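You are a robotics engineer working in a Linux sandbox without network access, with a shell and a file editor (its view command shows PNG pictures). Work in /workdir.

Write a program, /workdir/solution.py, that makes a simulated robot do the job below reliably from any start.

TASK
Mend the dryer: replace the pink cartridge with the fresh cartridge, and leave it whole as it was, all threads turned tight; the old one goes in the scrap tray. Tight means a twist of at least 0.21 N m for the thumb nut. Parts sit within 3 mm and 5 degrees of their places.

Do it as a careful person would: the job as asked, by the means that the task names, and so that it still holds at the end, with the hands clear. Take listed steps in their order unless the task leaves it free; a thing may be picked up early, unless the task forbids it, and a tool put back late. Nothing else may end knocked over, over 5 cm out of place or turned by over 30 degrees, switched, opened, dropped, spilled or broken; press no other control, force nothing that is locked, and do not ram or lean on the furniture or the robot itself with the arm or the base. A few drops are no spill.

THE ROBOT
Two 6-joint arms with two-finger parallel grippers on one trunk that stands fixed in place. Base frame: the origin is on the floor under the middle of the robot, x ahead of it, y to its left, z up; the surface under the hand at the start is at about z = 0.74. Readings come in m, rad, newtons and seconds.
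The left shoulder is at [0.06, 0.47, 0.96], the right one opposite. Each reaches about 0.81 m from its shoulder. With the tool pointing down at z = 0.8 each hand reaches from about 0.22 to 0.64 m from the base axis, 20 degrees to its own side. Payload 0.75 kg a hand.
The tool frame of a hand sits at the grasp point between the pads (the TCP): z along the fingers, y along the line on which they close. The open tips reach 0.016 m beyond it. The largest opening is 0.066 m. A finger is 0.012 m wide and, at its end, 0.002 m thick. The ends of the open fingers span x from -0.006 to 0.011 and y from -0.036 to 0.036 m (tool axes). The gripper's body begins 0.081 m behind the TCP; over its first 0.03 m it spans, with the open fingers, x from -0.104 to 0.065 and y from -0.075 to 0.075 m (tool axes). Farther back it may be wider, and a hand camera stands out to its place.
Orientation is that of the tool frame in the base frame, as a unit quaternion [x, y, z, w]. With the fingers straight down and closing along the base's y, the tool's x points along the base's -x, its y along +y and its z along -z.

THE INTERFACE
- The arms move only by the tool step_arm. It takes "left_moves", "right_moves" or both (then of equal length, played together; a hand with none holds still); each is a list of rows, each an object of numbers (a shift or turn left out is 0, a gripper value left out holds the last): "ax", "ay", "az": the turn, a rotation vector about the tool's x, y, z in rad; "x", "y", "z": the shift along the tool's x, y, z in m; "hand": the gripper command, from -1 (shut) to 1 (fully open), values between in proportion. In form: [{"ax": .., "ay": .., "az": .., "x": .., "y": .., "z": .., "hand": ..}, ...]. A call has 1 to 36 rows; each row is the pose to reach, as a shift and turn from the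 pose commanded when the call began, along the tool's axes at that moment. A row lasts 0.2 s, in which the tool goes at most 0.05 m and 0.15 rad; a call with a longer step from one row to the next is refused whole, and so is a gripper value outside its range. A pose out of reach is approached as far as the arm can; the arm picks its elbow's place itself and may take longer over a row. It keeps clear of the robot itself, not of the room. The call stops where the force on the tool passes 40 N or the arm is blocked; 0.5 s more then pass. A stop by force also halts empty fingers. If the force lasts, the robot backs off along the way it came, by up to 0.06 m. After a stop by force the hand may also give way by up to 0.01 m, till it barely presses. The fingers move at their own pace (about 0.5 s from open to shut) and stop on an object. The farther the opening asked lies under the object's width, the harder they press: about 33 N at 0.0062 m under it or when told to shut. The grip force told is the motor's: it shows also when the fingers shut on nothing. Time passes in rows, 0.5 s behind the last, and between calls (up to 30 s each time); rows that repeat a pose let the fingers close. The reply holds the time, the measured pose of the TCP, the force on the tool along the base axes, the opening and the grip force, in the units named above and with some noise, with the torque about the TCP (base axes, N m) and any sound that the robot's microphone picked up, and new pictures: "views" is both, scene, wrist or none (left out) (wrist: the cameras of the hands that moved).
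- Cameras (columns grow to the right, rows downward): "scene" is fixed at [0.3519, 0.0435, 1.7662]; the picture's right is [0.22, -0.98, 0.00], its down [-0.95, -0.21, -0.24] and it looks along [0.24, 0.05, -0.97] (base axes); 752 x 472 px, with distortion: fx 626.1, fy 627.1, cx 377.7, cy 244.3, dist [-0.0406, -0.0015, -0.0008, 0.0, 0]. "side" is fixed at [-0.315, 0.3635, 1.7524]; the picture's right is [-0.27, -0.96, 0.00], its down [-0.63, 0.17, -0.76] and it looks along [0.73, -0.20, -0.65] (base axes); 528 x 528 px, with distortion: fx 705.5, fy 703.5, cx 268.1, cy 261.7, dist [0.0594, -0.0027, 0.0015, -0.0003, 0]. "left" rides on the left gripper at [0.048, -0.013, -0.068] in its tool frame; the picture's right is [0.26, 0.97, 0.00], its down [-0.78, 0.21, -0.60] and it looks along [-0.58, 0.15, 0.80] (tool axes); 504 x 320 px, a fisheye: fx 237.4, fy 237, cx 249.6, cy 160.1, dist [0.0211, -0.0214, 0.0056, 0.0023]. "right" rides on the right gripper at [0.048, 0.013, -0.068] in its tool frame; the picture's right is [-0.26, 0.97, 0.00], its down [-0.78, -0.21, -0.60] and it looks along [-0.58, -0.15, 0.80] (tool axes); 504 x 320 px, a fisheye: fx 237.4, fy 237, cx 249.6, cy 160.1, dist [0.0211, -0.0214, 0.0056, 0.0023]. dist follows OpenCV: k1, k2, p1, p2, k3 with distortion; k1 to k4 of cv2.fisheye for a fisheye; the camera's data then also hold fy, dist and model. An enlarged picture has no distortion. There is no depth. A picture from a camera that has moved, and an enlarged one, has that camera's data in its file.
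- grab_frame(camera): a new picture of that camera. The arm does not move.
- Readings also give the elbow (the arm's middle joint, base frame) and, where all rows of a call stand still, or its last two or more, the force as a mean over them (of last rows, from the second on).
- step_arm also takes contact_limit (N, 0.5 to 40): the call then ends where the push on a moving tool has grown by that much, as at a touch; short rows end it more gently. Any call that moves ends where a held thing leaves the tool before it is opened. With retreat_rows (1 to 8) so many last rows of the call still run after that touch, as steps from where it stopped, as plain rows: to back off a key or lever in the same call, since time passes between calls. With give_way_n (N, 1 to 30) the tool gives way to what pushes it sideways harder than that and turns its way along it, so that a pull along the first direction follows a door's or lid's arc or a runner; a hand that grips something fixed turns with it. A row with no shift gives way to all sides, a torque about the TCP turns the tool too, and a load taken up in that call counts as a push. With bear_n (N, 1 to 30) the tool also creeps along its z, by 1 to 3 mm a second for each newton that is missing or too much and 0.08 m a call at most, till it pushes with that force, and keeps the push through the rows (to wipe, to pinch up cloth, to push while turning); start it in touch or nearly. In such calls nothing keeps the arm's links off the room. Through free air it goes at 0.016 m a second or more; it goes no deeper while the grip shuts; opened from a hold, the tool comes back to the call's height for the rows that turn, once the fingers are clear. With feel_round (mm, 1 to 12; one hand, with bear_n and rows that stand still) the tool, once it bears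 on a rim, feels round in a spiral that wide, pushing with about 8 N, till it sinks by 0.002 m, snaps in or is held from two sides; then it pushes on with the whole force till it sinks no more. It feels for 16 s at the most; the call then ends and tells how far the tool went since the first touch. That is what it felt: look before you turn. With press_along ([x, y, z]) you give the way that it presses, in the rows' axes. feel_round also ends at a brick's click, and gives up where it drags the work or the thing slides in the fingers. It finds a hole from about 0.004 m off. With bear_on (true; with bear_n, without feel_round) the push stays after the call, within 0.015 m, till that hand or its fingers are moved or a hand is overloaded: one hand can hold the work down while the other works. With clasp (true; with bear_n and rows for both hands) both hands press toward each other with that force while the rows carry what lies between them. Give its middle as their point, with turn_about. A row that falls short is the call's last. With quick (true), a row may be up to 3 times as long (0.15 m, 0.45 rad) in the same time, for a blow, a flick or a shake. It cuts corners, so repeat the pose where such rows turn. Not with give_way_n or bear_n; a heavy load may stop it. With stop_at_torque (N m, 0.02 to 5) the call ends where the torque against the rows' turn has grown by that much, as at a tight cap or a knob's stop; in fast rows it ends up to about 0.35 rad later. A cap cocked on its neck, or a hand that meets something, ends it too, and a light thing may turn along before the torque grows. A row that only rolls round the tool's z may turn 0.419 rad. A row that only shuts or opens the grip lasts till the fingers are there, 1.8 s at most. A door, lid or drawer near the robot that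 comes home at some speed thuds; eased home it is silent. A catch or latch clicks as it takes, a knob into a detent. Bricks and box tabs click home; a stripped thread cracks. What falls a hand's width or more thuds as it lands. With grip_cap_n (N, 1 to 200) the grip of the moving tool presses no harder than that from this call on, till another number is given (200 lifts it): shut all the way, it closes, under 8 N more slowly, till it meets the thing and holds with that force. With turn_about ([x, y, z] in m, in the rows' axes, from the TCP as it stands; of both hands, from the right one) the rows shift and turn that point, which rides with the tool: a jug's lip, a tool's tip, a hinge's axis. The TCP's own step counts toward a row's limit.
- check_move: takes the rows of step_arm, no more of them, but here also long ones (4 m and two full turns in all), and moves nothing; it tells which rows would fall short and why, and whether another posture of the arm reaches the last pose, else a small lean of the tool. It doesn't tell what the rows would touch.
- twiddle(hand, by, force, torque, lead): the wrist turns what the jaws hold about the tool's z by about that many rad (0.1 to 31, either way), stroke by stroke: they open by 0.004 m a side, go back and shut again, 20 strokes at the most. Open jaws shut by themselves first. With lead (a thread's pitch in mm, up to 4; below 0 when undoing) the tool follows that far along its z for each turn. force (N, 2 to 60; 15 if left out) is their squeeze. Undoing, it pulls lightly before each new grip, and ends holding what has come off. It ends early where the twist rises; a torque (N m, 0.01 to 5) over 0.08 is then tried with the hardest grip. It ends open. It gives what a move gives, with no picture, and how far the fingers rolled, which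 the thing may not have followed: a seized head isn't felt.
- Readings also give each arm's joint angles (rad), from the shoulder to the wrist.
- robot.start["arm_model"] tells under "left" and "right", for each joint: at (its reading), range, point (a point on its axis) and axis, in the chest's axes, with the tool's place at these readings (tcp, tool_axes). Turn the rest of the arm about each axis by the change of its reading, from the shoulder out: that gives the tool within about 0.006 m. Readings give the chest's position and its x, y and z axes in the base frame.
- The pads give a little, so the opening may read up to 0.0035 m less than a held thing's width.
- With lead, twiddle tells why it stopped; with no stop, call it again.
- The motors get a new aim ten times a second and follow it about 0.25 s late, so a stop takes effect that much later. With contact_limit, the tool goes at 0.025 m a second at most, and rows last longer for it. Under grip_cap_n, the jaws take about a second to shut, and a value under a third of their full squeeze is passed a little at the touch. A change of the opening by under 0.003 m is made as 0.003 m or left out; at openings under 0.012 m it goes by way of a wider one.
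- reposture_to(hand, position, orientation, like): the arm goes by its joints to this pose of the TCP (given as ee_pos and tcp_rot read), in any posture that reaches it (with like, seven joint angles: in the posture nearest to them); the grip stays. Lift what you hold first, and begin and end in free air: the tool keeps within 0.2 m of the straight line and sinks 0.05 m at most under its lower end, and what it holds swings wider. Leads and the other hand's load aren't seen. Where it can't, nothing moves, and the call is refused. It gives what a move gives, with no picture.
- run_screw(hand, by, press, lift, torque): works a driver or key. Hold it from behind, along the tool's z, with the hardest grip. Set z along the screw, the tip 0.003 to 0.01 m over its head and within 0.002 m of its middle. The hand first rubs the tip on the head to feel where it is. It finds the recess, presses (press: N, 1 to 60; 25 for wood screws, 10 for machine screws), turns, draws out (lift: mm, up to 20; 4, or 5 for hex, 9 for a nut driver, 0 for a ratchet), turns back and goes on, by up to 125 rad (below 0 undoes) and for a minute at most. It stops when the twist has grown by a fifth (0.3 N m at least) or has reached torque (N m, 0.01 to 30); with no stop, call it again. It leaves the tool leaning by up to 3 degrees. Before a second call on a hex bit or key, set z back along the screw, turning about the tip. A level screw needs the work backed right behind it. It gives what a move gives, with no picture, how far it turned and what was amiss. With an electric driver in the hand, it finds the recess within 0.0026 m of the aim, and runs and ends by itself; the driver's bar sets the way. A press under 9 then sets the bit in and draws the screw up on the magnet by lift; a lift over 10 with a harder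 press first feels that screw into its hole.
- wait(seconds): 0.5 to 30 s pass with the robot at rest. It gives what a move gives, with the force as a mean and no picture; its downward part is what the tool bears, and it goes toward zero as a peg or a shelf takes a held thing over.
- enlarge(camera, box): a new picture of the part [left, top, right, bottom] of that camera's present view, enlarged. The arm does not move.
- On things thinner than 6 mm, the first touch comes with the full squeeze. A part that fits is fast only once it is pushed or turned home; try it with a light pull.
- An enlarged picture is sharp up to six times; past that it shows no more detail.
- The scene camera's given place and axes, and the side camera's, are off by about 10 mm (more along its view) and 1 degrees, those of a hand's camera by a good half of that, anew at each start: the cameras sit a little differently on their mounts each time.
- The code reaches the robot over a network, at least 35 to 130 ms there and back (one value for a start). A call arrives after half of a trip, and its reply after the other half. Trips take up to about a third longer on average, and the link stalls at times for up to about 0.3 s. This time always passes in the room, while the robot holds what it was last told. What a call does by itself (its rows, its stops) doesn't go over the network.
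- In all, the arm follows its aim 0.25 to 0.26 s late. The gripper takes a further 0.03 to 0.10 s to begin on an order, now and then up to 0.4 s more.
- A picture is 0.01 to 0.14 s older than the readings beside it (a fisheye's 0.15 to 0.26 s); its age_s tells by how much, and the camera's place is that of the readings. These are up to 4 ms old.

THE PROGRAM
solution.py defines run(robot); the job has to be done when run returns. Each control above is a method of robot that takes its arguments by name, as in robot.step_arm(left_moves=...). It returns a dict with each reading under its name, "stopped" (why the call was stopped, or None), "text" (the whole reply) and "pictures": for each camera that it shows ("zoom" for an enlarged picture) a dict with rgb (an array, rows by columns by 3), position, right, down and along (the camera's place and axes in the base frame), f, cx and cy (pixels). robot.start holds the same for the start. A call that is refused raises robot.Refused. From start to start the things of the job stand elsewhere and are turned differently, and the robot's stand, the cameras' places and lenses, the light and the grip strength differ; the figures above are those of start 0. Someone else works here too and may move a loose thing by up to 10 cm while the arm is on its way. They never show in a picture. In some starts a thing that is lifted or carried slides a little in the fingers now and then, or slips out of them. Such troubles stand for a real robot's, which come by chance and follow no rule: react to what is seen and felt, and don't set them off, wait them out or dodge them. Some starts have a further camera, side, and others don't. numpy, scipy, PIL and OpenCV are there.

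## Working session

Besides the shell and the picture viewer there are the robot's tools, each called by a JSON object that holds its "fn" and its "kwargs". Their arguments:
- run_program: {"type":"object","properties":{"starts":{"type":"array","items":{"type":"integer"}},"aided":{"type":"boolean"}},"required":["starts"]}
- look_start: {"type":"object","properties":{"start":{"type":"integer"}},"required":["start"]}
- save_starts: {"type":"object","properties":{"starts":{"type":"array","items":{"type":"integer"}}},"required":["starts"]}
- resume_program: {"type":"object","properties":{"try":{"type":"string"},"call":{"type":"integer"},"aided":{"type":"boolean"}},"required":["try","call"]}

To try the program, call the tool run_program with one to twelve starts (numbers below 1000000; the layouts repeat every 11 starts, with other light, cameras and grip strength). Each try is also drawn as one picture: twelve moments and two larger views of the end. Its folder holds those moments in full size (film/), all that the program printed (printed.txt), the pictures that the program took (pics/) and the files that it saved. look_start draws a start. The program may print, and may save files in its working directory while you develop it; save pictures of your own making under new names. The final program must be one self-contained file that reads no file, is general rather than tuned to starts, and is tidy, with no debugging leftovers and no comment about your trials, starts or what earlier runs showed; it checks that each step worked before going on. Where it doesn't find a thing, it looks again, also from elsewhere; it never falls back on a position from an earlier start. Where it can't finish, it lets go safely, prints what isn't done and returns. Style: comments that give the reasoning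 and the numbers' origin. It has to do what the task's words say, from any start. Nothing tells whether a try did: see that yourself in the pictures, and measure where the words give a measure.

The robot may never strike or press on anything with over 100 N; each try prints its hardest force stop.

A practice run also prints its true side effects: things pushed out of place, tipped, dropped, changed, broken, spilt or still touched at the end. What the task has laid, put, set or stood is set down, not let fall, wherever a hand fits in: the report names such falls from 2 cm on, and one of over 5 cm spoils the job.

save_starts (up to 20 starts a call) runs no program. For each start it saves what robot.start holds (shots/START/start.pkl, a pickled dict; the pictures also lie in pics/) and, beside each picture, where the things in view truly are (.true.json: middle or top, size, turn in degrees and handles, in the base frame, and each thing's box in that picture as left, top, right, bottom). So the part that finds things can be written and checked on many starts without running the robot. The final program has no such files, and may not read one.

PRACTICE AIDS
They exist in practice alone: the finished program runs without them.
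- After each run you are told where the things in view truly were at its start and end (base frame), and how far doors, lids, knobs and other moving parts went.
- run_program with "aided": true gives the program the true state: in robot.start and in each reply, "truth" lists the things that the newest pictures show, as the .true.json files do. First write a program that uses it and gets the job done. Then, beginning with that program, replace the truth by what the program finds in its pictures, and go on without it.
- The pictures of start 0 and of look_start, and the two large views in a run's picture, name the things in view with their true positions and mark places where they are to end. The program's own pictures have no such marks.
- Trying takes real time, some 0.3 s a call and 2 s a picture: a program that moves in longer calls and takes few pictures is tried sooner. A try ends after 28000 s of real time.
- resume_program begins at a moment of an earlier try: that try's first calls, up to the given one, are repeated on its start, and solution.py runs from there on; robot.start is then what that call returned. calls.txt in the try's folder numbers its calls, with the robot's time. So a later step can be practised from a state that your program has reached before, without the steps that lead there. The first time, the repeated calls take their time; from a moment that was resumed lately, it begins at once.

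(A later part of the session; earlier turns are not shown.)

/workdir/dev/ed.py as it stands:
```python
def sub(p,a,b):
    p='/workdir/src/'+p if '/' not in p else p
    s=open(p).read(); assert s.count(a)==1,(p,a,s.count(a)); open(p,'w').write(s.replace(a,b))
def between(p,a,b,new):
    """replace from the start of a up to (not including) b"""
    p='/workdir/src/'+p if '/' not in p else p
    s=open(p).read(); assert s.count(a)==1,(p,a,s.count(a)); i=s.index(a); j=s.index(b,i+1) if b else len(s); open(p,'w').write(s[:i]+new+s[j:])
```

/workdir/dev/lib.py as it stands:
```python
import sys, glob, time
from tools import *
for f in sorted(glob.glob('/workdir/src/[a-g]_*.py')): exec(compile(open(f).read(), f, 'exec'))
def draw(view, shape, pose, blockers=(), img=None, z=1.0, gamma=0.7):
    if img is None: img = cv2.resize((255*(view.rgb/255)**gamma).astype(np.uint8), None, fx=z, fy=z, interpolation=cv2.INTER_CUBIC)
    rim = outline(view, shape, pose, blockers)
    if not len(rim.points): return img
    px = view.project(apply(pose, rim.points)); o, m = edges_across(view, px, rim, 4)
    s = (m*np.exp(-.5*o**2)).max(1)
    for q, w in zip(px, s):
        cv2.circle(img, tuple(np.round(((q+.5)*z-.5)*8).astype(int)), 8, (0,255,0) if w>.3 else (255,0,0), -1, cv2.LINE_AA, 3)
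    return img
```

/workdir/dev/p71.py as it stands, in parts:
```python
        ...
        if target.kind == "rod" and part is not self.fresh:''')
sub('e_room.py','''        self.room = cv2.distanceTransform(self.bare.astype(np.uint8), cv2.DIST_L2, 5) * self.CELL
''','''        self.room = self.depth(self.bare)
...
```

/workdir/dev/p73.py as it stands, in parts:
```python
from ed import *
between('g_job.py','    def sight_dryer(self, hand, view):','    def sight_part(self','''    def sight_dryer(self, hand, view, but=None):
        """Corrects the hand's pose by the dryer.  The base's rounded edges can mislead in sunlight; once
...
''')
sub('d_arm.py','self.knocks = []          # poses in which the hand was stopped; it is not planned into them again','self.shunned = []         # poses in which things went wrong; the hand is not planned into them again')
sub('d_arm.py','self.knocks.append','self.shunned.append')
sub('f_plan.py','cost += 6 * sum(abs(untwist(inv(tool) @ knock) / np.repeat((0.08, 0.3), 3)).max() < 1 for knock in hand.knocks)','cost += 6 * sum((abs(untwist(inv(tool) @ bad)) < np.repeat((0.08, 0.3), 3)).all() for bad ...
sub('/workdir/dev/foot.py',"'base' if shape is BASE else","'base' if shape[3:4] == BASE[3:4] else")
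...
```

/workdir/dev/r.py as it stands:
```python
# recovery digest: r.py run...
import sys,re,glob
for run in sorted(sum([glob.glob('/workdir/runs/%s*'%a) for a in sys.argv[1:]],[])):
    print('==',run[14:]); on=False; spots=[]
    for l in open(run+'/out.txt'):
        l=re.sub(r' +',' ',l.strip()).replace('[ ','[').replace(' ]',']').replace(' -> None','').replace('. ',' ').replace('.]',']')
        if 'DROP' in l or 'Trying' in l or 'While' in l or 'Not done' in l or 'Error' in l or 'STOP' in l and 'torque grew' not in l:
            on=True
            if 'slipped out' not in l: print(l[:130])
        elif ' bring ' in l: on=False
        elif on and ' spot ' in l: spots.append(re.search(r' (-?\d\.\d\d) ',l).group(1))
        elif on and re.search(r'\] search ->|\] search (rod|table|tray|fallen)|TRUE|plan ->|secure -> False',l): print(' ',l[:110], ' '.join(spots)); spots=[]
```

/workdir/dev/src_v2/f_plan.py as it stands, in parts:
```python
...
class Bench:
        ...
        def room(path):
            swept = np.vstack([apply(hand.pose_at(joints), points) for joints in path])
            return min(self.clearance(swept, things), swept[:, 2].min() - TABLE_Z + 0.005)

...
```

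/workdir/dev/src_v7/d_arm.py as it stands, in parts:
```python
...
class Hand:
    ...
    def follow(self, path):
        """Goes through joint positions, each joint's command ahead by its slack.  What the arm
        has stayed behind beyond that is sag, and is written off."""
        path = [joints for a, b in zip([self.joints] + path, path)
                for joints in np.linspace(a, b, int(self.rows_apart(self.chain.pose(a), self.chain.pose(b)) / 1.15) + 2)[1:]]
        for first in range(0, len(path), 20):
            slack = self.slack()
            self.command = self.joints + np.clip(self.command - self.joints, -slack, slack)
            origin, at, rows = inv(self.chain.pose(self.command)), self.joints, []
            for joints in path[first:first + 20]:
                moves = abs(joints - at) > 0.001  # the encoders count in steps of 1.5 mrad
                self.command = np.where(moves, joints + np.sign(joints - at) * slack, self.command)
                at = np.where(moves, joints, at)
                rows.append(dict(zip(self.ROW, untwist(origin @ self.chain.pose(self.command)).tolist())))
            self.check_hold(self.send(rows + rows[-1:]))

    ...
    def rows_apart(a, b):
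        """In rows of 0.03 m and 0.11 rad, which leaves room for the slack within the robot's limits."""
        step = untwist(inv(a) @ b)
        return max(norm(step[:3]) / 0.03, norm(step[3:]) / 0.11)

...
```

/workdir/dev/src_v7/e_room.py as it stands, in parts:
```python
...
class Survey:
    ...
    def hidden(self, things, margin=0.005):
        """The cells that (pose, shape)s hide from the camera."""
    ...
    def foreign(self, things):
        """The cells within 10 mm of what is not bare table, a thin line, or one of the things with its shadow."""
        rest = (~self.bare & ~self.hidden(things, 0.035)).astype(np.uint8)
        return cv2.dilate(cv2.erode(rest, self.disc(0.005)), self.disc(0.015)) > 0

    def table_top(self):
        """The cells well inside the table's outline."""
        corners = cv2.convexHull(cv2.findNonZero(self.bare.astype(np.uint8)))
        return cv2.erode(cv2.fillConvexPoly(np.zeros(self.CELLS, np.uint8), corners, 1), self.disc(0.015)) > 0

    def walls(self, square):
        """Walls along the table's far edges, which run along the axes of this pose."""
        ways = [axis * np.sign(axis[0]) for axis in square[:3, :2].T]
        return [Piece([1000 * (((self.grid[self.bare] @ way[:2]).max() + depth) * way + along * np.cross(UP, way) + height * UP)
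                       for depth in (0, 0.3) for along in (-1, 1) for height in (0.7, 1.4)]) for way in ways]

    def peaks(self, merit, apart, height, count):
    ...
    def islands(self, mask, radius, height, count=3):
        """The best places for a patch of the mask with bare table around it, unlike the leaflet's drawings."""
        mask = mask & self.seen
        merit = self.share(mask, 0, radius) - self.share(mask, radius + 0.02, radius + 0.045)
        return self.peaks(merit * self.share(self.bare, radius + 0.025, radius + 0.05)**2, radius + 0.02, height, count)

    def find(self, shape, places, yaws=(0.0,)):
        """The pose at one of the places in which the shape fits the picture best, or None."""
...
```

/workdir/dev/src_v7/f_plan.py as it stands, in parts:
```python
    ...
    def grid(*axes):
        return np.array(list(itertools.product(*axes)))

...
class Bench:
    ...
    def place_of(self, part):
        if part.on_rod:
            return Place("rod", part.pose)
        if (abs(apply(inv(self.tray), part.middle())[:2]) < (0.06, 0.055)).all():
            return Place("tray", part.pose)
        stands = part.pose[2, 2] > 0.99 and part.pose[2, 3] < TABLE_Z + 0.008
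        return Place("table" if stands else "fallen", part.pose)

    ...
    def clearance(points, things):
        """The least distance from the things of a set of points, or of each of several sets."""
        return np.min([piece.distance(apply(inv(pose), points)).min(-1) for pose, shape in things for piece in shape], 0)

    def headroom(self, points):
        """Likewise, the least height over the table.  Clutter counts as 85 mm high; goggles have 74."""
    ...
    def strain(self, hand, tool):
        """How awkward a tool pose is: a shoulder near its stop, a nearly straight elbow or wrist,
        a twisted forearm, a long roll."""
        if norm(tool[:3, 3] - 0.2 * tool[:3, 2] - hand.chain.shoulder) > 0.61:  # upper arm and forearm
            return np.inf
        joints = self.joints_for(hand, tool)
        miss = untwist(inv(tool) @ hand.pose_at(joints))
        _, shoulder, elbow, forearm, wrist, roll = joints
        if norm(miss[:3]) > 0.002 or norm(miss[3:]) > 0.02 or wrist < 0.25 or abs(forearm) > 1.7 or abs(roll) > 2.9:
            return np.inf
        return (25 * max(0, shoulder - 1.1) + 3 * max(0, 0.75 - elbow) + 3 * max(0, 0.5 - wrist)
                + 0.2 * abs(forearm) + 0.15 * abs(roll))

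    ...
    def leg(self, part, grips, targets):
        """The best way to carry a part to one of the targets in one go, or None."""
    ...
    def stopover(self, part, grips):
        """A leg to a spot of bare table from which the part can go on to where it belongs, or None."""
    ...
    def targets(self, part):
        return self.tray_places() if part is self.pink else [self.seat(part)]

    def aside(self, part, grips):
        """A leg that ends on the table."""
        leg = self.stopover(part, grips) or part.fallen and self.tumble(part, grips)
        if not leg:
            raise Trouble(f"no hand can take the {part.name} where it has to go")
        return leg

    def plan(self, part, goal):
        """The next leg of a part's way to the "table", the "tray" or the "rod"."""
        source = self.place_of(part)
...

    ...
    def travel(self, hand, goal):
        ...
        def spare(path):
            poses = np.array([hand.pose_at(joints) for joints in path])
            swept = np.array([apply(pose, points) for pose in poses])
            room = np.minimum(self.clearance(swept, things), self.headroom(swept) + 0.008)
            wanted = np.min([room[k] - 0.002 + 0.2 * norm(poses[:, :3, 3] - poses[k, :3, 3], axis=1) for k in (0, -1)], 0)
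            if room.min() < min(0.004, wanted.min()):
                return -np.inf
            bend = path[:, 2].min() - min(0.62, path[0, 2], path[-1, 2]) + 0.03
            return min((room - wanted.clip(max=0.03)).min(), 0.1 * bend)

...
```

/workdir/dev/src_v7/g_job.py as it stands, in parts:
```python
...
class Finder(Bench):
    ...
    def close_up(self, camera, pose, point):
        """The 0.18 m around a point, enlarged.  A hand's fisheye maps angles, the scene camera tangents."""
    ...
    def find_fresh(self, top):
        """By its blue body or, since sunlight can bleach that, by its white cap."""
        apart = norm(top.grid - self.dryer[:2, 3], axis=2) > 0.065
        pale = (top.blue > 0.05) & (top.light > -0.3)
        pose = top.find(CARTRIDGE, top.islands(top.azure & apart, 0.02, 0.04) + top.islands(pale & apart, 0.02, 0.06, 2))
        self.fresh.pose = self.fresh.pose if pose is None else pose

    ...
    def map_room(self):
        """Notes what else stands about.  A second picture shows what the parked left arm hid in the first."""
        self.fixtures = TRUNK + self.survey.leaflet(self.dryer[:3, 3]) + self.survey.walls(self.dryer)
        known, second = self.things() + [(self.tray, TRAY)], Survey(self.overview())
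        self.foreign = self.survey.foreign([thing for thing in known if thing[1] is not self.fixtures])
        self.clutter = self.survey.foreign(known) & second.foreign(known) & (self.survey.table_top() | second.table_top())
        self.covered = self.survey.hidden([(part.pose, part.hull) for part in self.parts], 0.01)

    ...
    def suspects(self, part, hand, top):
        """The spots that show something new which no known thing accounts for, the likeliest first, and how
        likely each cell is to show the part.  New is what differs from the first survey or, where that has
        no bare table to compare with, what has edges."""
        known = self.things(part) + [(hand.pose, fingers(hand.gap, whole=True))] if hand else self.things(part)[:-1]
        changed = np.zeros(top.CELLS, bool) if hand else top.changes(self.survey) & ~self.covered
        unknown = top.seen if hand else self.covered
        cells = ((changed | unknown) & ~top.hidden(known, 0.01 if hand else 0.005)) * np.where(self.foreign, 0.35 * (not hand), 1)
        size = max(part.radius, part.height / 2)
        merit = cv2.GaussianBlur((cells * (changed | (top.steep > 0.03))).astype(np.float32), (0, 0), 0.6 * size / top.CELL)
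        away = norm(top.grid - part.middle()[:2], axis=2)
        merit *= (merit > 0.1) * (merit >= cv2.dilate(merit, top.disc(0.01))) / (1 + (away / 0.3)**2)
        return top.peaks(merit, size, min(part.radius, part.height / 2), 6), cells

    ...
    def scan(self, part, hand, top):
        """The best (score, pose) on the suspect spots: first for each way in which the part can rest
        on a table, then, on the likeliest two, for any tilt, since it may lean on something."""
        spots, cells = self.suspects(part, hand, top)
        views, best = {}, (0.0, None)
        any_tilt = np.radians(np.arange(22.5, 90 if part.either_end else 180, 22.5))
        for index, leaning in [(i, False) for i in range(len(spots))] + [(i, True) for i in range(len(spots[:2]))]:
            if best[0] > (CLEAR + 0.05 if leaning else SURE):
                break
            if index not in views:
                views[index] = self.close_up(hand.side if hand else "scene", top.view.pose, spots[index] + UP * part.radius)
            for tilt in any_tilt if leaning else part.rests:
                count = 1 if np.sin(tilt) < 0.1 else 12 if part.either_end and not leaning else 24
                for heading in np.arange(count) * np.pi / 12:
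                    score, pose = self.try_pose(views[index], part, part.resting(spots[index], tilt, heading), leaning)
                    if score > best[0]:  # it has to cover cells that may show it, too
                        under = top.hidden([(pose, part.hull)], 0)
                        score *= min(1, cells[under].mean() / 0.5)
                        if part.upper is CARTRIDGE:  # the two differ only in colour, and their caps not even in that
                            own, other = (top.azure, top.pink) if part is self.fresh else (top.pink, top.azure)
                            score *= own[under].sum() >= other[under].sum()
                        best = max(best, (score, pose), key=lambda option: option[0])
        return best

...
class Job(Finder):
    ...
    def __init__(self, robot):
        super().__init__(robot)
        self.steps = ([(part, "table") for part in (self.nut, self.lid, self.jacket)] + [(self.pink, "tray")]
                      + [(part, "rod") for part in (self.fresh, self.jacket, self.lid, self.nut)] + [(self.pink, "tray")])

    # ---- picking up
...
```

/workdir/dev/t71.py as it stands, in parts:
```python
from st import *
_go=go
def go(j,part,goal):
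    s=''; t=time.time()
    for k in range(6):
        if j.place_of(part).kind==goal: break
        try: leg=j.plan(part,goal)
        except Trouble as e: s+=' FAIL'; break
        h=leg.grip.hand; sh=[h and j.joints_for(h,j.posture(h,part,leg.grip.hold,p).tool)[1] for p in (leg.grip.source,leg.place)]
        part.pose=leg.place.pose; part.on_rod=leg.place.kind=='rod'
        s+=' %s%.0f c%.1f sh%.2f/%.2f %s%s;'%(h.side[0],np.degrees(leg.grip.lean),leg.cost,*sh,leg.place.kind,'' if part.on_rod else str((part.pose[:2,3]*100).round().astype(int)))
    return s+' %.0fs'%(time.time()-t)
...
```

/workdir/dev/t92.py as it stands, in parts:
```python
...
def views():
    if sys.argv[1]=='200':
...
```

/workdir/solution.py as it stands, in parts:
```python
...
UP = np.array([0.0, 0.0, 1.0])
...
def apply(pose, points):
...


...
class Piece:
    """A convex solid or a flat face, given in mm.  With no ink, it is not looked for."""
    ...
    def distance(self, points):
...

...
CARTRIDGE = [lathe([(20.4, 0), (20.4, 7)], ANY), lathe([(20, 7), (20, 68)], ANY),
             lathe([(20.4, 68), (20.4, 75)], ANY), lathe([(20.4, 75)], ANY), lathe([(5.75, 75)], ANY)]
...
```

```bash
cd /workdir/dev; cat st.py; cat foot.py | head -120; sed -i 's/sh=\[h and j.joints_for(h,j.posture(h,part,leg.grip.hold,p).tool)\[1\] for p in (leg.grip.source,leg.place)\]/qs=[j.joints_for(h,j.posture(h,part,leg.grip.hold,p).tool) for p in (leg.grip.source,leg.place)]; sh=[q[1] for q in qs]+[q[2] for q in qs]/; s/sh%.2f\/%.2f/sh%.2f\/%.2f el%.2f\/%.2f/' t71.py; (OMP_NUM_THREADS=1 python3 t71.py 0 1 2 3 4 5 > /tmp/a.txt &  OMP_NUM_THREADS=1 python3 t71.py 6 7 8 9 10 > /tmp/b.txt; wait); cat /tmp/a.txt /tmp/b.txt
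```

```text
from lib import *
def load(run, k=0):
    r='/workdir/runs/'+run; st=pickle.load(open(sorted(glob.glob(r+'/state_*.pkl'),key=lambda f:int(f.split('_')[-1][:-4]))[k],'rb'))
    class R: start=st['start']
    j=Job(R); j.survey=Survey(View(pickle.load(open(r+'/survey.pkl','rb')))); j.dryer,j.tray=st['dryer'],st['tray']
    s0=pickle.load(open(sorted(glob.glob(r+'/state_*.pkl'),key=lambda f:int(f.split('_')[-1][:-4]))[0],'rb'))
    for p,v in zip(j.parts,s0['parts']): p.pose,p.on_rod=v[:2]
    Z=[f for e,f in zooms(r) if e['kw']['camera']=='scene']
    j.overview=lambda: View(loadpic(Z[1]),j.survey.view.pose); j.map_room()
    for p,v in zip(j.parts,st['parts']): p.pose,p.on_rod=v[:2]
    for h,d in zip(j.hands,st['hands']): h.__dict__.update(d)
    return j
def go(j,part,goal):
    s=''; t=time.time()
    for k in range(6):
        if j.place_of(part).kind==goal: break
        try: leg=j.plan(part,goal)
        except Trouble as e: s+=' FAIL'; break
        part.pose=leg.place.pose; part.on_rod=leg.place.kind=='rod'; tilt=np.degrees(angle_between(part.pose[:3,2],UP))
        s+=' %s%.0f c%.1f %s%s;'%(leg.grip.hand.side[0],np.degrees(leg.grip.lean),leg.cost,leg.place.kind if leg.place.kind!='fallen' else '%.0fdeg'%tilt,'' if part.on_rod else str((part.pose[:2,3]*100).round().astype(int)))
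        if leg.place.kind=='fallen':
            rest=0 if tilt<80 else min(part.rests,key=lambda r:abs(r-np.radians(tilt))); part.pose=part.resting(np.r_[part.middle()[:2],TABLE_Z],rest,np.arctan2(part.pose[1,2],part.pose[0,2]))
    return s+' %.0fs'%(time.time()-t)
RUNS='021_start0 021_start1 021_start2 025_start3 021_start4 021_start5 021_start6 025_start7 025_start8 026_start9 025_start10'.split()
if __name__=='__main__':
  for i in map(int,sys.argv[1:]):
    j=load(RUNS[i]); print(i,*[part.name[:3]+go(j,part,goal) for part,goal in ((j.nut,'table'),(j.lid,'table'),(j.jacket,'table'),(j.pink,'tray'),(j.fresh,'rod'))],flush=True)


# ================= development only
import pickle, sys, time, os, traceback
np.set_printoptions(precision=2, suppress=True, linewidth=190)
class Rec:
    def __init__(s, robot):
        s.r = robot; s.start = robot.start; s.Refused = robot.Refused; s.n = 0; s.log = []; s.truth = {}; s.clock = 0
        s._add('start', {}, robot.start)
    def _add(s, name, kw, rep):
        d = {k: v for k, v in rep.items() if k != 'pictures'}
        d['pictures'] = {c: {k: v for k, v in p.items() if k != 'rgb'} for c, p in rep.get('pictures', {}).items()}
        s.log.append(dict(n=s.n, name=name, kw=kw, rep=d, tag='')); s.clock = rep.get('clock', s.clock)
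        if rep.get('stopped'): print('   [%d] STOP' % s.n, rep['stopped'])
        for k in rep:
            if 'sound' in k and rep[k]: print('   [%d] SOUND' % s.n, rep[k])
    def __getattr__(s, name):
        f = getattr(s.r, name)
        def g(**kw):
            s.n += 1; rep = f(**kw); s._add(name, kw, rep); return rep
        return g
REC = JOB = None
def _draw(view, shape, pose, blockers, label):
    if not hasattr(view, 'dbg'):
        view.dbg = np.ascontiguousarray((255 * (view.rgb / 255) ** .7).astype(np.uint8)); view.name = 'dbg/%03d.jpg' % REC.n; view.k = 0
        cv2.putText(view.dbg, str(REC.n), (440, 14), 0, .5, (255, 255, 0), 1)
    rim = outline(view, shape, pose, blockers)
    if len(rim.points):
        px = view.project(apply(pose, rim.points)); o, m = edges_across(view, px, rim, 4)
        for q, w in zip(px, (m * np.exp(-.5 * o ** 2)).max(1)):
            cv2.circle(view.dbg, tuple(np.round(q * 8).astype(int)), 7, (0, 255, 0) if w > .3 else (255, 0, 0), -1, cv2.LINE_AA, 3)
    view.k += 1; cv2.putText(view.dbg, label, (4, 14 * view.k), 0, .45, (0, 0, 0), 1); cv2.imwrite(view.name, view.dbg[..., ::-1])
def _name(shape):
    for n, s in (('nut', NUT), ('lid', LID), ('jacket', JACKET), ('cart', CARTRIDGE), ('tray', TRAY)):
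        if shape[0] is s[0]: return n
    return 'base' if shape[3:4] == BASE[3:4] else 'fingers' if len(shape) == 2 else 'dryer'
FITS = []
_match = match
def match(view, shape, expected, doubt, blockers=(), **k):
    f = _match(view, shape, expected, doubt, blockers, **k)
    if k.get('tries', 8):
        d = untwist(inv(expected) @ f.pose); d = np.r_[(f.pose - expected)[:3, 3] * 1000, np.degrees(angle_between(f.pose[:3, 2], expected[:3, 2]))]
        print('      [%d] fit %s %.2f' % (REC.n, _name(shape), f.score), d.round(1)); _draw(view, shape, f.pose, blockers, '%s %.2f' % (_name(shape), f.score))
        FITS.append(dict(n=REC.n, name=_name(shape), pose=f.pose, score=f.score, expected=expected, doubt=doubt, held=len(blockers) == 1, bl=[(p, [(q.points, q.opaque) for q in s]) for p, s in blockers]))
    return f
_try = Job.try_pose; _best = {}
def try_pose(self, view, part, pose, leaning):
    s, p = _try(self, view, part, pose, leaning); n = view.__dict__.setdefault('n', REC.n)
    if s > _best.get(n, (-9,))[0]:
        _best[n] = (s, p, view, part)
    return s, p
Job.try_pose = try_pose
def _flush(j, part):
    for n, (s, p, view, part) in _best.items():
        print('      [%d] spot %s %.2f' % (n, part.name, s), (part.middle(p) * 1e3).round(0), 'tilt %.0f' % np.degrees(angle_between(p[:3, 2], UP)))
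        k, REC.n = REC.n, n; _draw(view, part.shape(p), inv(view.pose) @ p, [], '%s %.2f' % (part.name, s)); REC.n = k
    _best.clear()
    return '%s %s tilt %.0f %s' % (j.place_of(part).kind, (part.middle() * 1e3).round(0), np.degrees(angle_between(part.pose[:3, 2], UP)), 'LEANING' * (part.doubt is LEANING))
def _fmt(a):
    if isinstance(a, Hand): return a.side[0].upper()
    if isinstance(a, Part): return a.name.split()[0]
    if isinstance(a, Leg): return 'Leg(%.2f %s %s)' % (a.cost, _fmt(a.grip), _fmt(a.place))
    if isinstance(a, Grip): return '%s lean %.0f' % (a.hand.side, np.degrees(a.lean))
    if isinstance(a, Place): return a.kind + _fmt(a.pose)
    if isinstance(a, np.ndarray): return str((a[:3, 3] * 1000).round(1) if a.shape == (4, 4) else (a * 1000).round(1) if a.ndim == 1 else '')
    if isinstance(a, float): return '%.4f' % a
    if isinstance(a, (list, View)): return ''
    return str(a)
def _wrap(cls, name, after=None, before=False):
    f = getattr(cls, name, None)
    if f is None: return
    def g(self, *a, **k):
        if before: print('[%d t%.0f] %s' % (REC.n, REC.clock, name), *map(_fmt, a), flush=True)
        t = time.process_time(); r = f(self, *a, **k)
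        if after: print('    [%d] %s ->' % (REC.n, name), _fmt(r), after(self, *a), '(%.0fs)' % (time.process_time() - t) if time.process_time() - t > 3 else '', flush=True)
        return r
    setattr(cls, name, g)
def _foot(j, h, *a):
    if not h.part: return 'tcp', ((h.pose[:3, 3] - j.dryer[:3, 3]) * 1000).round(1).tolist()
    P = h.pose @ h.hold; return 'foot %s tilt %s' % (((P[:3, 3] - j.dryer[:3, 3]) * 1000).round(1), np.degrees(P[:2, 2]).round(1))
for n in ('bring', 'pick', 'set_down', 'mount', 'search', 'unscrew', 'tighten', 'get_clear'): _wrap(Job, n, before=True)
_wrap(Job, 'plan', lambda j, *a: ''); _wrap(Job, 'secure', lambda j, *a: ''); _wrap(Job, 'search', _flush); _wrap(Job, 'tighten', lambda j, *a: j.twist); _wrap(Job, 'tray_has_moved', lambda j: '')
_wrap(Job, 'sight_hold', lambda j, h, v: 'pinch %s tilt %s gap %.1f' % ((apply(h.hold, UP * h.part.grip) * 1000).round(1), np.degrees(h.hold[:2, 2]).round(1), h.gap * 1000))
_wrap(Job, 'sight_part', lambda j, h, p, *a: '%s %s tilt %.1f err %s' % (_fmt(p), ((p.pose[:3, 3] - j.dryer[:3, 3]) * 1000).round(1), np.degrees(angle_between(p.pose[:3, 2], UP)), (h.error * [1e3, 1e3, 1e3, 57.3, 57.3, 57.3]).round(1)))
_wrap(Job, 'sight_dryer', lambda j, h, *v: 'err %s' % (h.error * [1e3, 1e3, 1e3, 57.3, 57.3, 57.3]).round(2))
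STEPS = []
_creep = Hand.creep
def creep(self, shift, point, pressing=False):
    a = apply(self.pose, point); _creep(self, shift, point, pressing); d = apply(self.pose, point) - a
    STEPS.append((shift, d))
Hand.creep = creep
_lower = Job.lower
def lower(self, hand, goal, stride):
    STEPS.clear(); return _lower(self, hand, goal, stride)
Job.lower = lower
_wrap(Job, 'lower', lambda j, h, *a: _foot(j, h) + ' dz ' + ' '.join('%.1f' % (-d[2] * 1e3) for s, d in STEPS) + ' lat ' + ' '.join('%.1f' % (norm(s[:2]) / .7 * 1e3) for s, d in STEPS))
for n in ('line_up', 'comes_away', 'sight_both'): _wrap(Job, n, _foot)
_line = Hand.line
def line(self, *a):
    f = sys._getframe(1)
    if f.f_code.co_name == 'tighten': JOB.twist = f.f_locals['best']
    return _line(self, *a)
Hand.line = line
_run = run
def run(robot):
    global REC, JOB
    REC = Rec(robot); out = sys.stdout; sys.stdout = open('out.txt', 'w'); os.makedirs('dbg', exist_ok=True)
    init = Job.__init__
    def grab(self, r):
        global JOB
        JOB = self; init(self, r)
    Job.__init__ = grab
    bring = Job.bring
    def saving(self, part, goal):
        rs = self.robot; self.robot = self.left.robot = self.right.robot = None; sv = self.survey
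        state = dict(parts=[(p.pose, p.on_rod, p.doubt) for p in self.parts], dryer=self.dryer, tray=self.tray, scene=self.scene, fixtures=[p.points for p in self.fixtures], foreign=np.packbits(self.foreign), clutter=np.packbits(self.clutter), covered=np.packbits(self.covered),
                     hands=[{k: getattr(h, k) for k in ('command', 'eye', 'eye_known', 'error', 'fixes')} for h in (self.left, self.right)], start=REC.start)
        self.robot = self.left.robot = self.right.robot = rs
        pickle.dump(state, open('state_%d.pkl' % REC.n, 'wb'))
        if not os.path.exists('survey.pkl'): pickle.dump(dict(rgb=sv.view.rgb.astype(np.uint8), f=sv.view.f, cx=sv.view.centre[0], cy=sv.view.centre[1], position=sv.view.pose[:3, 3], right=sv.view.pose[:3, 0], down=sv.view.pose[:3, 1], along=sv.view.pose[:3, 2]), open('survey.pkl', 'wb'))
0 nut l0 c1.3 sh0.82/0.73 el0.85/1.51 table[52 38]; 1s lid l5 c1.6 sh0.75/0.63 el1.01/1.65 table[42 18]; 5s jac l5 c1.9 sh0.79/0.31 el1.07/2.02 table[40 32]; 3s pin l5 c3.1 sh0.80/0.92 el1.08/0.95 table[46  6]; r30 c1.3 sh0.95/1.01 el0.98/0.85 tray[61 -7]; 12s fre l30 c3.9 sh1.07/0.68 el0.72/1.51 table[50 10]; l5 c0.2 sh0.94/0.80 el0.92/1.08 rod; 4s
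1 nut l0 c1.6 sh0.74/0.50 el0.99/1.99 table[42 34]; 1s lid l0 c2.2 sh0.77/0.46 el0.99/1.98 table[36 22]; 2s jac l5 c3.5 sh0.73/0.07 el1.18/2.40 table[34 44]; 4s pin l0 c0.1 sh0.81/0.91 el1.05/0.95 tray[46  6]; 0s fre l25 c4.9 sh1.04/0.73 el0.79/1.43 table[34 -6]; l5 c0.2 sh0.93/0.74 el0.93/1.19 rod; 14s
2 nut l0 c1.4 sh0.80/0.56 el0.88/1.85 table[42 28]; 2s lid l0 c1.5 sh0.82/0.64 el0.88/1.62 table[50 38]; 2s jac l5 c1.8 sh0.77/0.59 el1.09/1.52 table[42 14]; 5s pin l10 c3.4 sh0.71/0.98 el1.23/0.83 table[42 -2]; r25 c1.2 sh0.70/0.88 el1.45/1.07 tray[ 59 -13]; 14s fre l30 c4.2 sh1.03/0.75 el0.80/1.37 table[42 -2]; l10 c0.3 sh0.98/0.71 el0.83/1.23 rod; 7s
3 nut l0 c1.6 sh0.29/1.04 el1.75/0.87 table[60 28]; 1s lid l0 c2.0 sh0.32/0.30 el1.75/2.28 table[36 44]; 1s jac l0 c2.3 sh0.38/0.96 el1.80/0.82 table[54 16]; 3s pin l0 c0.1 sh0.39/0.77 el1.80/1.23 tray[35  3]; 1s fre l0 c0.2 sh0.40/0.39 el1.93/1.80 rod; 1s
4 nut l0 c1.3 sh0.43/0.38 el1.53/2.22 table[38 42]; 1s lid l0 c2.1 sh0.46/0.37 el1.54/2.16 table[34 28]; 3s jac l0 c2.5 sh0.51/0.17 el1.58/2.24 table[36 54]; 2s pin l10 c2.1 sh0.42/1.09 el1.76/0.61 tray[49  1]; 1s fre l0 c0.1 sh0.71/0.52 el1.35/1.58 rod; 0s
5 nut l0 c1.3 sh0.81/0.67 el0.85/1.63 table[50 36]; 1s lid l0 c1.5 sh0.84/0.59 el0.85/1.73 table[42 24]; 2s jac l5 c2.3 sh0.79/0.17 el1.07/2.25 table[36 36]; 3s pin l10 c2.8 sh0.73/1.13 el1.21/0.52 tray[48  1]; 1s fre l35 c5.4 sh1.12/0.70 el0.66/1.50 table[36 12]; l5 c0.1 sh0.56/0.80 el1.64/1.08 rod; 4s
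6 nut l0 c1.2 sh0.43/0.49 el1.53/2.00 table[36 24]; 2s lid l0 c1.4 sh0.46/0.32 el1.53/2.25 table[36 38]; 2s jac l0 c2.2 sh0.51/0.60 el1.57/1.51 table[36 10]; 1s pin l0 c3.3 sh0.52/0.81 el1.58/1.16 table[48 14]; l30 c1.6 sh0.59/1.05 el1.69/0.77 tray[52 -4]; 13s fre l10 c0.7 sh1.08/0.43 el0.64/1.76 rod; 0s
7 nut l0 c1.3 sh0.67/0.65 el1.12/1.68 table[50 44]; 1s lid l0 c1.6 sh0.69/0.44 el1.12/2.03 table[40 34]; 3s jac l0 c2.0 sh0.74/0.40 el1.17/1.86 table[36 20]; 2s pin l10 c1.5 sh0.62/1.00 el1.41/0.79 tray[45 -1]; 1s fre l10 c0.4 sh0.98/0.62 el0.84/1.41 rod; 1s
8 nut l0 c1.4 sh0.62/0.47 el1.21/2.04 table[40 36]; 2s lid l0 c2.0 sh0.64/0.49 el1.21/1.93 table[36 24]; 2s jac l0 c2.3 sh0.69/0.17 el1.25/2.25 table[36 48]; 2s pin l0 c0.2 sh0.70/0.85 el1.26/1.07 tray[40  6]; 1s fre l25 c3.5 sh0.91/0.70 el1.01/1.43 table[52 14]; l5 c0.2 sh0.92/0.64 el0.95/1.38 rod; 9s
9 nut l0 c1.4 sh0.46/0.43 el1.48/2.12 table[40 42]; 1s lid l0 c1.8 sh0.49/0.38 el1.48/2.15 table[34 30]; 1s jac l0 c2.4 sh0.54/0.17 el1.52/2.25 table[36 54]; 1s pin l10 c1.5 sh0.45/0.99 el1.71/0.80 tray[42 -1]; 1s fre l0 c0.0 sh0.89/0.56 el1.02/1.53 rod; 0s
10 nut l0 c1.3 sh0.57/0.54 el1.28/1.89 table[46 40]; 2s lid l0 c1.4 sh0.60/0.42 el1.29/2.07 table[38 30]; 3s jac l0 c2.3 sh0.65/0.15 el1.33/2.28 table[36 48]; 2s pin l0 c0.1 sh0.66/0.80 el1.34/1.16 tray[38  4]; 1s fre l15 c2.9 sh1.10/0.76 el0.61/1.29 table[52 14]; l0 c0.0 sh0.92/0.66 el0.94/1.34 rod; 7s
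```

```bash
cd /workdir/dev; python3 - <<'E'
from ed import *
sub('f_plan.py','''        return (25 * max(0, shoulder - 1.1) + 3 * max(0, 0.75 - elbow) + 3 * max(0, 0.5 - wrist)
                + 0.2 * abs(forearm) + 0.15 * abs(roll))''','''        return (25 * max(0, shoulder - 1.1) + 3 * max(0, 0.75 - elbow) + 20 * max(0, 0.58 - elbow)
                + 3 * max(0, 0.5 - wrist) + 0.2 * abs(forearm) + 0.15 * abs(roll))''')
E
./mk.sh; (OMP_NUM_THREADS=1 python3 t71.py 0 1 2 3 4 5 > /tmp/a2.txt &  OMP_NUM_THREADS=1 python3 t71.py 6 7 8 9 10 > /tmp/b2.txt; wait); cat /tmp/a2.txt /tmp/b2.txt | sed 's/ nut.*pin/ pin/'; cat lib.py | head -20
```

```text
0 pin l5 c3.1 sh0.80/0.92 el1.08/0.95 table[46  6]; r30 c1.3 sh0.95/1.01 el0.98/0.85 tray[61 -7]; 18s fre l30 c3.9 sh1.07/0.68 el0.72/1.51 table[50 10]; l5 c0.2 sh0.94/0.80 el0.92/1.08 rod; 7s
1 pin l0 c0.1 sh0.81/0.91 el1.05/0.95 tray[46  6]; 1s fre l25 c4.9 sh1.04/0.73 el0.79/1.43 table[34 -6]; l5 c0.2 sh0.93/0.74 el0.93/1.19 rod; 14s
2 pin l10 c3.4 sh0.71/0.98 el1.23/0.83 table[42 -2]; r25 c1.2 sh0.70/0.88 el1.45/1.07 tray[ 59 -13]; 16s fre l30 c4.2 sh1.03/0.75 el0.80/1.37 table[42 -2]; l10 c0.3 sh0.98/0.71 el0.83/1.23 rod; 8s
3 pin l0 c0.1 sh0.39/0.77 el1.80/1.23 tray[35  3]; 1s fre l0 c0.2 sh0.40/0.39 el1.93/1.80 rod; 1s
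4 pin l10 c4.3 sh0.42/1.09 el1.76/0.61 tray[49  1]; 1s fre l0 c0.1 sh0.71/0.52 el1.35/1.58 rod; 1s
5 pin l10 c5.5 sh0.73/1.13 el1.21/0.52 tray[48  1]; 1s fre l35 c5.4 sh1.12/0.70 el0.66/1.50 table[36 12]; l5 c0.1 sh0.56/0.80 el1.64/1.08 rod; 6s
6 pin l0 c3.3 sh0.52/0.81 el1.58/1.16 table[48 14]; l30 c1.6 sh0.59/1.05 el1.69/0.77 tray[52 -4]; 15s fre l10 c0.7 sh1.08/0.43 el0.64/1.76 rod; 0s
7 pin l10 c1.5 sh0.62/1.00 el1.41/0.79 tray[45 -1]; 2s fre l10 c0.4 sh0.98/0.62 el0.84/1.41 rod; 1s
8 pin l0 c0.2 sh0.70/0.85 el1.26/1.07 tray[40  6]; 1s fre l25 c3.5 sh0.91/0.70 el1.01/1.43 table[52 14]; l5 c0.2 sh0.92/0.64 el0.95/1.38 rod; 9s
9 pin l10 c1.5 sh0.45/0.99 el1.71/0.80 tray[42 -1]; 1s fre l0 c0.0 sh0.89/0.56 el1.02/1.53 rod; 0s
10 pin l0 c0.1 sh0.66/0.80 el1.34/1.16 tray[38  4]; 0s fre l25 c2.9 sh0.94/0.87 el0.97/1.11 table[52 14]; l0 c0.0 sh0.92/0.66 el0.94/1.34 rod; 6s
import sys, glob, time
from tools import *
for f in sorted(glob.glob('/workdir/src/[a-g]_*.py')): exec(compile(open(f).read(), f, 'exec'))
def draw(view, shape, pose, blockers=(), img=None, z=1.0, gamma=0.7):
    if img is None: img = cv2.resize((255*(view.rgb/255)**gamma).astype(np.uint8), None, fx=z, fy=z, interpolation=cv2.INTER_CUBIC)
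    rim = outline(view, shape, pose, blockers)
    if not len(rim.points): return img
    px = view.project(apply(pose, rim.points)); o, m = edges_across(view, px, rim, 4)
    s = (m*np.exp(-.5*o**2)).max(1)
    for q, w in zip(px, s):
        cv2.circle(img, tuple(np.round(((q+.5)*z-.5)*8).astype(int)), 8, (0,255,0) if w>.3 else (255,0,0), -1, cv2.LINE_AA, 3)
    return img
```

```bash
cd /workdir/dev; python3 r.py 039 | head -70; cat j.py | head -20
```

```text
== 039_start30
== 039_start44
Trying again: the pink cartridge is not where it was
  [226] search -> True table [479 77 778] tilt 0 (15s) 0.64
  [226] plan -> Leg(1.41 right lean 35 tray[602.9 -66.1 744]) (3s) 
== 039_start45
Trying again: the fresh cartridge is not where it was
  [240] search -> True table [601 18 778] tilt 0 (16s) 0.66
  [240] plan -> Leg(4.80 left lean 35 table[360 -80 740]) (15s) 
  [278] plan -> Leg(1.65 left lean 10 rod[551.9 225.4 771]) 
[293] STOP stopped in row 2 (left hand): the force on the tool passed its limit at 40 N (the readings are from after the stop); th
Trying again: the left arm was stopped: stopped in row 2 (left hand): the force on the tool passed its limit at 40 N (the readings
  [299] search -> True table [361 -82 778] tilt 0 (3s) 0.58
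  [299] plan -> Leg(0.39 left lean 10 rod[551.9 225.4 771]) 
  [303] plan -> Leg(7.91 left lean 10 rod[551.9 225.4 771]) 
== 039_start46
== 039_start47
== 039_start48
[118] STOP stopped in row 8 (left hand): the force on the tool passed its limit at 50 N (the readings are from after the stop); th
  [128] search -> False rod [486 298 862] tilt 0 (102s) 0.09 0.37 0.28 0.15 0.18 0.13
  [128] plan -> Leg(2.14 left lean 0 table[360 240 740]) (5s) 
== 039_start49
Trying again: the nut is not where it was
  [463] search -> True table [440 424 748] tilt 0 (4s) 0.60
  [463] plan -> Leg(0.03 left lean 0 rod[558.1 227.7 875.5]) 
== 039_start50
== 039_start51
== 039_start52
== 039_start53
== 039_start54
import pickle,sys,numpy as np
np.set_printoptions(precision=3,suppress=True,linewidth=200)
L=pickle.load(open('/workdir/runs/%s/log.pkl'%sys.argv[1],'rb'))
for e in L[int(sys.argv[2]):int(sys.argv[3])+1]:
    r=e['rep']; s='right' if 'right_moves' in e['kw'] else 'left'
    if s+'_joint angles' in r: print(e['n'],e['name'][:5],np.delete(r[s+'_joint angles'],2),np.array(r[s+'_ee_pos'])*1e3,[l for l in r.get('text','').split('\n') if 'short' in l or 'reach' in l][:1])
```

```bash
cd /workdir/dev; python3 - <<'E'
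from ed import *
between('f_plan.py','    def plan(self','    # ---- paths','''    def plan(self, part, goal):
        """The next leg of a part's way to the "table", the "tray" or the "rod".  Most direct legs
        cost less than 3; a more awkward one is weighed against a stopover."""
        source = self.place_of(part)
        direct = goal != "table" and self.direct(part, source, self.targets(part))
        if direct and direct.cost < 3:
            return direct
        grips = list(self.grips(part, source, False))
        if not direct:
            return self.aside(part, grips)
        return min(direct, self.stopover(part, grips) or direct, key=lambda leg: leg.cost)

''')
E
./mk.sh; (OMP_NUM_THREADS=1 python3 t71.py 4 > /tmp/a2.txt &  OMP_NUM_THREADS=1 python3 t71.py 5 > /tmp/b2.txt; wait); cat /tmp/a2.txt /tmp/b2.txt | sed 's/ nut.*pin/ pin/'; sed -n '/ pick fresh/,$p' ../runs/039_start45/out.txt | sed -n 1,400p | awk '/\[278\]/,/\[320\]/' | cut -c1-200 | head -50
```

```text
4 pin l0 c2.8 sh0.52/0.62 el1.58/1.53 table[36 10]; r25 c1.1 sh0.93/0.94 el1.00/0.96 tray[51  0]; 23s fre l0 c0.1 sh0.71/0.52 el1.35/1.58 rod; 1s
5 pin l5 c2.9 sh0.80/0.56 el1.08/1.64 table[36 12]; r25 c1.1 sh1.01/0.89 el0.83/1.06 tray[50 -1]; 19s fre l35 c5.4 sh1.12/0.70 el0.66/1.50 table[36 12]; l5 c0.1 sh0.56/0.80 el1.64/1.08 rod; 6s
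      [278] fit cart 0.65 [ 1.6 -9.1  1.1  3.4]
    [278] sight_part -> None fresh [-189.7 -307.2   -0.2] tilt 0.0 err [-9.7 -2.7 -0.1  3.6 -4.9 -3.8] 
    [278] plan -> Leg(1.65 left lean 10 rod[551.9 225.4 771. ])  
[278 t525] pick fresh left lean 10
      [281] fit cart 0.41 [-7.8  4.6  2.2  1.9]
    [281] sight_part -> None fresh [-189.7 -310.4    0.1] tilt 0.3 err [-5.1  3.7 -7.7  5.4 -4.5 -2.2] 
      [292] fit cart 0.61 [-1.3  1.1  1.1  0.2]
    [292] sight_part -> None fresh [-189.6 -311.     0.1] tilt 0.3 err [-5.4  5.3 -7.7  5.4 -4.7 -2.2] 
   [293] STOP stopped in row 2 (left hand): the force on the tool passed its limit at 40 N (the readings are from after the stop); the commanded pose is now the measured one
Trying again: the left arm was stopped: stopped in row 2 (left hand): the force on the tool passed its limit at 40 N (the readings are from after the stop); the commanded pose is now the measured one
[293 t546] get_clear L fresh
[294 t548] get_clear R fresh
[294 t548] search fresh
      [299] spot fresh cartridge 0.58 [360. -80. 769.] tilt 1
    [299] search -> True table [361. -82. 778.] tilt 0  (3s)
    [299] plan -> Leg(0.39 left lean 10 rod[551.9 225.4 771. ])  
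[299 t559] pick fresh left lean 10
      [303] fit cart 0.63 [-3.3  9.9  4.7  1.8]
    [303] sight_part -> None fresh [-189.6 -317.9    0.5] tilt 0.2 err [-5.2 -2.6 -9.   5.6 -4.5 -2.3] 
    [303] plan -> Leg(7.91 left lean 10 rod[551.9 225.4 771. ])  
[303 t588] pick fresh left lean 10
      [306] fit cart 0.51 [-0.2 -1.5  0.4  0.4]
    [306] sight_part -> None fresh [-189.8 -317.9    0.3] tilt 0.2 err [-4.9 -2.4 -8.   5.3 -4.7 -2.3] 
      [315] fit cart 0.60 [-0.   0.8  0.9  0. ]
    [315] sight_part -> None fresh [-189.4 -318.4    0.3] tilt 0.2 err [-5.3 -1.9 -7.9  5.3 -4.7 -2.3] 
      [319] fit cart 0.62 [ 0.2 -0.3 -0.6  0.4]
    [319] sight_hold -> True pinch [ 2.6 -0.1 13.2] tilt [-10.6   0. ] gap 38.4 
[319 t609] mount L
      [323] fit cart 0.65 [ 0. -0. -0.  0.]
    [323] sight_hold -> True pinch [ 2.6 -0.1 13.2] tilt [-10.6   0. ] gap 38.4 
      [323] fit base 0.67 [2.6 2.8 0.4 0.7]
    [323] sight_dryer -> True err [-4.58 -5.85 -5.73  7.13 -0.63 -1.99] 
    [323] sight_both -> [576.7 263.6 896.4] foot [ 24.8  38.2 156.4] tilt [0.7 0.5] 
      [329] fit cart 0.68 [ 0. -0. -0.  0.]
    [329] sight_hold -> True pinch [ 2.6 -0.1 13.2] tilt [-10.6  -0. ] gap 38.4 
      [329] fit base 0.71 [-1.  -2.1 -1.7  0.3]
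    [329] sight_dryer -> True err [-2.92 -5.91 -5.38  7.26 -0.95 -2.15] 
    [329] sight_both -> [554.2 225.3 892.2] foot [  2.3  -0.1 152.2] tilt [ 0.2 -0.4] 
      [332] fit cart 0.65 [-0. -0. -0.  0.]
    [332] sight_hold -> True pinch [ 2.6 -0.1 13.2] tilt [-10.6   0. ] gap 38.4 
      [332] fit base 0.69 [-0.4 -0.5 -0.1  0.1]
    [332] sight_dryer -> True err [-2.3  -5.87 -5.14  7.33 -0.92 -2.15] 
    [332] sight_both -> [551.6 225.5 892.3] foot [ -0.3   0.1 152.3] tilt [ 0.9 -0.6] 
      [334] fit cart 0.65 [ 0.1  0.  -0.   0.1]
    [334] sight_hold -> True pinch [ 2.6 -0.1 13.2] tilt [-10.6  -0. ] gap 38.4 
      [334] fit base 0.70 [-0.   0.1 -0.   0. ]
    [334] sight_dryer -> True err [-2.22 -5.83 -5.24  7.33 -0.88 -2.14] 
    [334] sight_both -> [552.  225.1 893.1] foot [  0.1  -0.3 153.1] tilt [ 0.8 -0.6] 
      [336] fit cart 0.65 [-0. -0.  0.  0.]
    [336] sight_hold -> True pinch [ 2.6 -0.1 13.2] tilt [-10.6  -0. ] gap 38.4 
```

```bash
cd /workdir/dev; python3 - <<'E'
from ed import *
sub('d_arm.py','''        path = [joints for a, b in zip([self.joints] + path, path)
                for joints in np.linspace(a, b, int(self.rows_apart(self.chain.pose(a), self.chain.pose(b)) / 1.15) + 2)[1:]]
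''','''        def rows_between(a, b):
            return np.linspace(a, b, int(self.rows_apart(self.chain.pose(a), self.chain.pose(b)) / 1.15) + 2)[1:]

        path = [joints for a, b in zip([self.joints] + path, path) for joints in rows_between(a, b)]
''')
sub('e_room.py','''        return [Piece([1000 * (((self.grid[self.bare] @ way[:2]).max() + depth) * way + along * np.cross(UP, way) + height * UP)
                       for depth in (0, 0.3) for along in (-1, 1) for height in (0.7, 1.4)]) for way in ways]
''','''        edges = [(self.grid[self.bare] @ way[:2]).max() for way in ways]
        return [Piece([1000 * ((edge + depth) * way + along * np.cross(UP, way) + height * UP)
                       for depth in (0, 0.3) for along in (-1, 1) for height in (0.7, 1.4)])
                for way, edge in zip(ways, edges)]
''')
sub('f_plan.py','''        return np.min([piece.distance(apply(inv(pose), points)).min(-1) for pose, shape in things for piece in shape], 0)
''','''        return np.min([piece.distance(apply(inv(pose), points)).min(-1)
                       for pose, shape in things for piece in shape], 0)
''')
sub('f_plan.py','''            wanted = np.min([room[k] - 0.002 + 0.2 * norm(poses[:, :3, 3] - poses[k, :3, 3], axis=1) for k in (0, -1)], 0)
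''','''            tcp = poses[:, :3, 3]
            wanted = np.min([room[k] - 0.002 + 0.2 * norm(tcp - tcp[k], axis=1) for k in (0, -1)], 0)
''')
sub('g_job.py','''        pose = top.find(CARTRIDGE, top.islands(top.azure & apart, 0.02, 0.04) + top.islands(pale & apart, 0.02, 0.06, 2))
''','''        places = top.islands(top.azure & apart, 0.02, 0.04) + top.islands(pale & apart, 0.02, 0.06, 2)
        pose = top.find(CARTRIDGE, places)
''')
sub('g_job.py','''        self.clutter = self.survey.foreign(known) & second.foreign(known) & (self.survey.table_top() | second.table_top())
''','''        table = self.survey.table_top() | second.table_top()
        self.clutter = self.survey.foreign(known) & second.foreign(known) & table
''')
sub('g_job.py','''        cells = ((changed | unknown) & ~top.hidden(known, 0.01 if hand else 0.005)) * np.where(self.foreign, 0.35 * (not hand), 1)
        size = max(part.radius, part.height / 2)
        merit = cv2.GaussianBlur((cells * (changed | (top.steep > 0.03))).astype(np.float32), (0, 0), 0.6 * size / top.CELL)
''','''        cells = (changed | unknown) & ~top.hidden(known, 0.01 if hand else 0.005)
        cells = cells * np.where(self.foreign, 0 if hand else 0.35, 1)
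        size, new = max(part.radius, part.height / 2), cells * (changed | (top.steep > 0.03))
        merit = cv2.GaussianBlur(new.astype(np.float32), (0, 0), 0.6 * size / top.CELL)
''')
sub('g_job.py','''                views[index] = self.close_up(hand.side if hand else "scene", top.view.pose, spots[index] + UP * part.radius)
''','''                views[index] = self.close_up(camera, top.view.pose, spots[index] + UP * part.radius)
''')
sub('g_job.py','''        views, best = {}, (0.0, None)
''','''        camera, views, best = hand.side if hand else "scene", {}, (0.0, None)
''')
sub('g_job.py','''        self.steps = ([(part, "table") for part in (self.nut, self.lid, self.jacket)] + [(self.pink, "tray")]
                      + [(part, "rod") for part in (self.fresh, self.jacket, self.lid, self.nut)] + [(self.pink, "tray")])
''','''        self.steps = [(self.nut, "table"), (self.lid, "table"), (self.jacket, "table"), (self.pink, "tray"),
                      (self.fresh, "rod"), (self.jacket, "rod"), (self.lid, "rod"), (self.nut, "rod"),
                      (self.pink, "tray")]
''')
E
awk 'length>120 {print FILENAME": "FNR": "length}' ../src/*.py; ./mk.sh; python3 -m pyflakes ../solution.py 2>&1 | head
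```

```text
python3.13: No module named pyflakes
```

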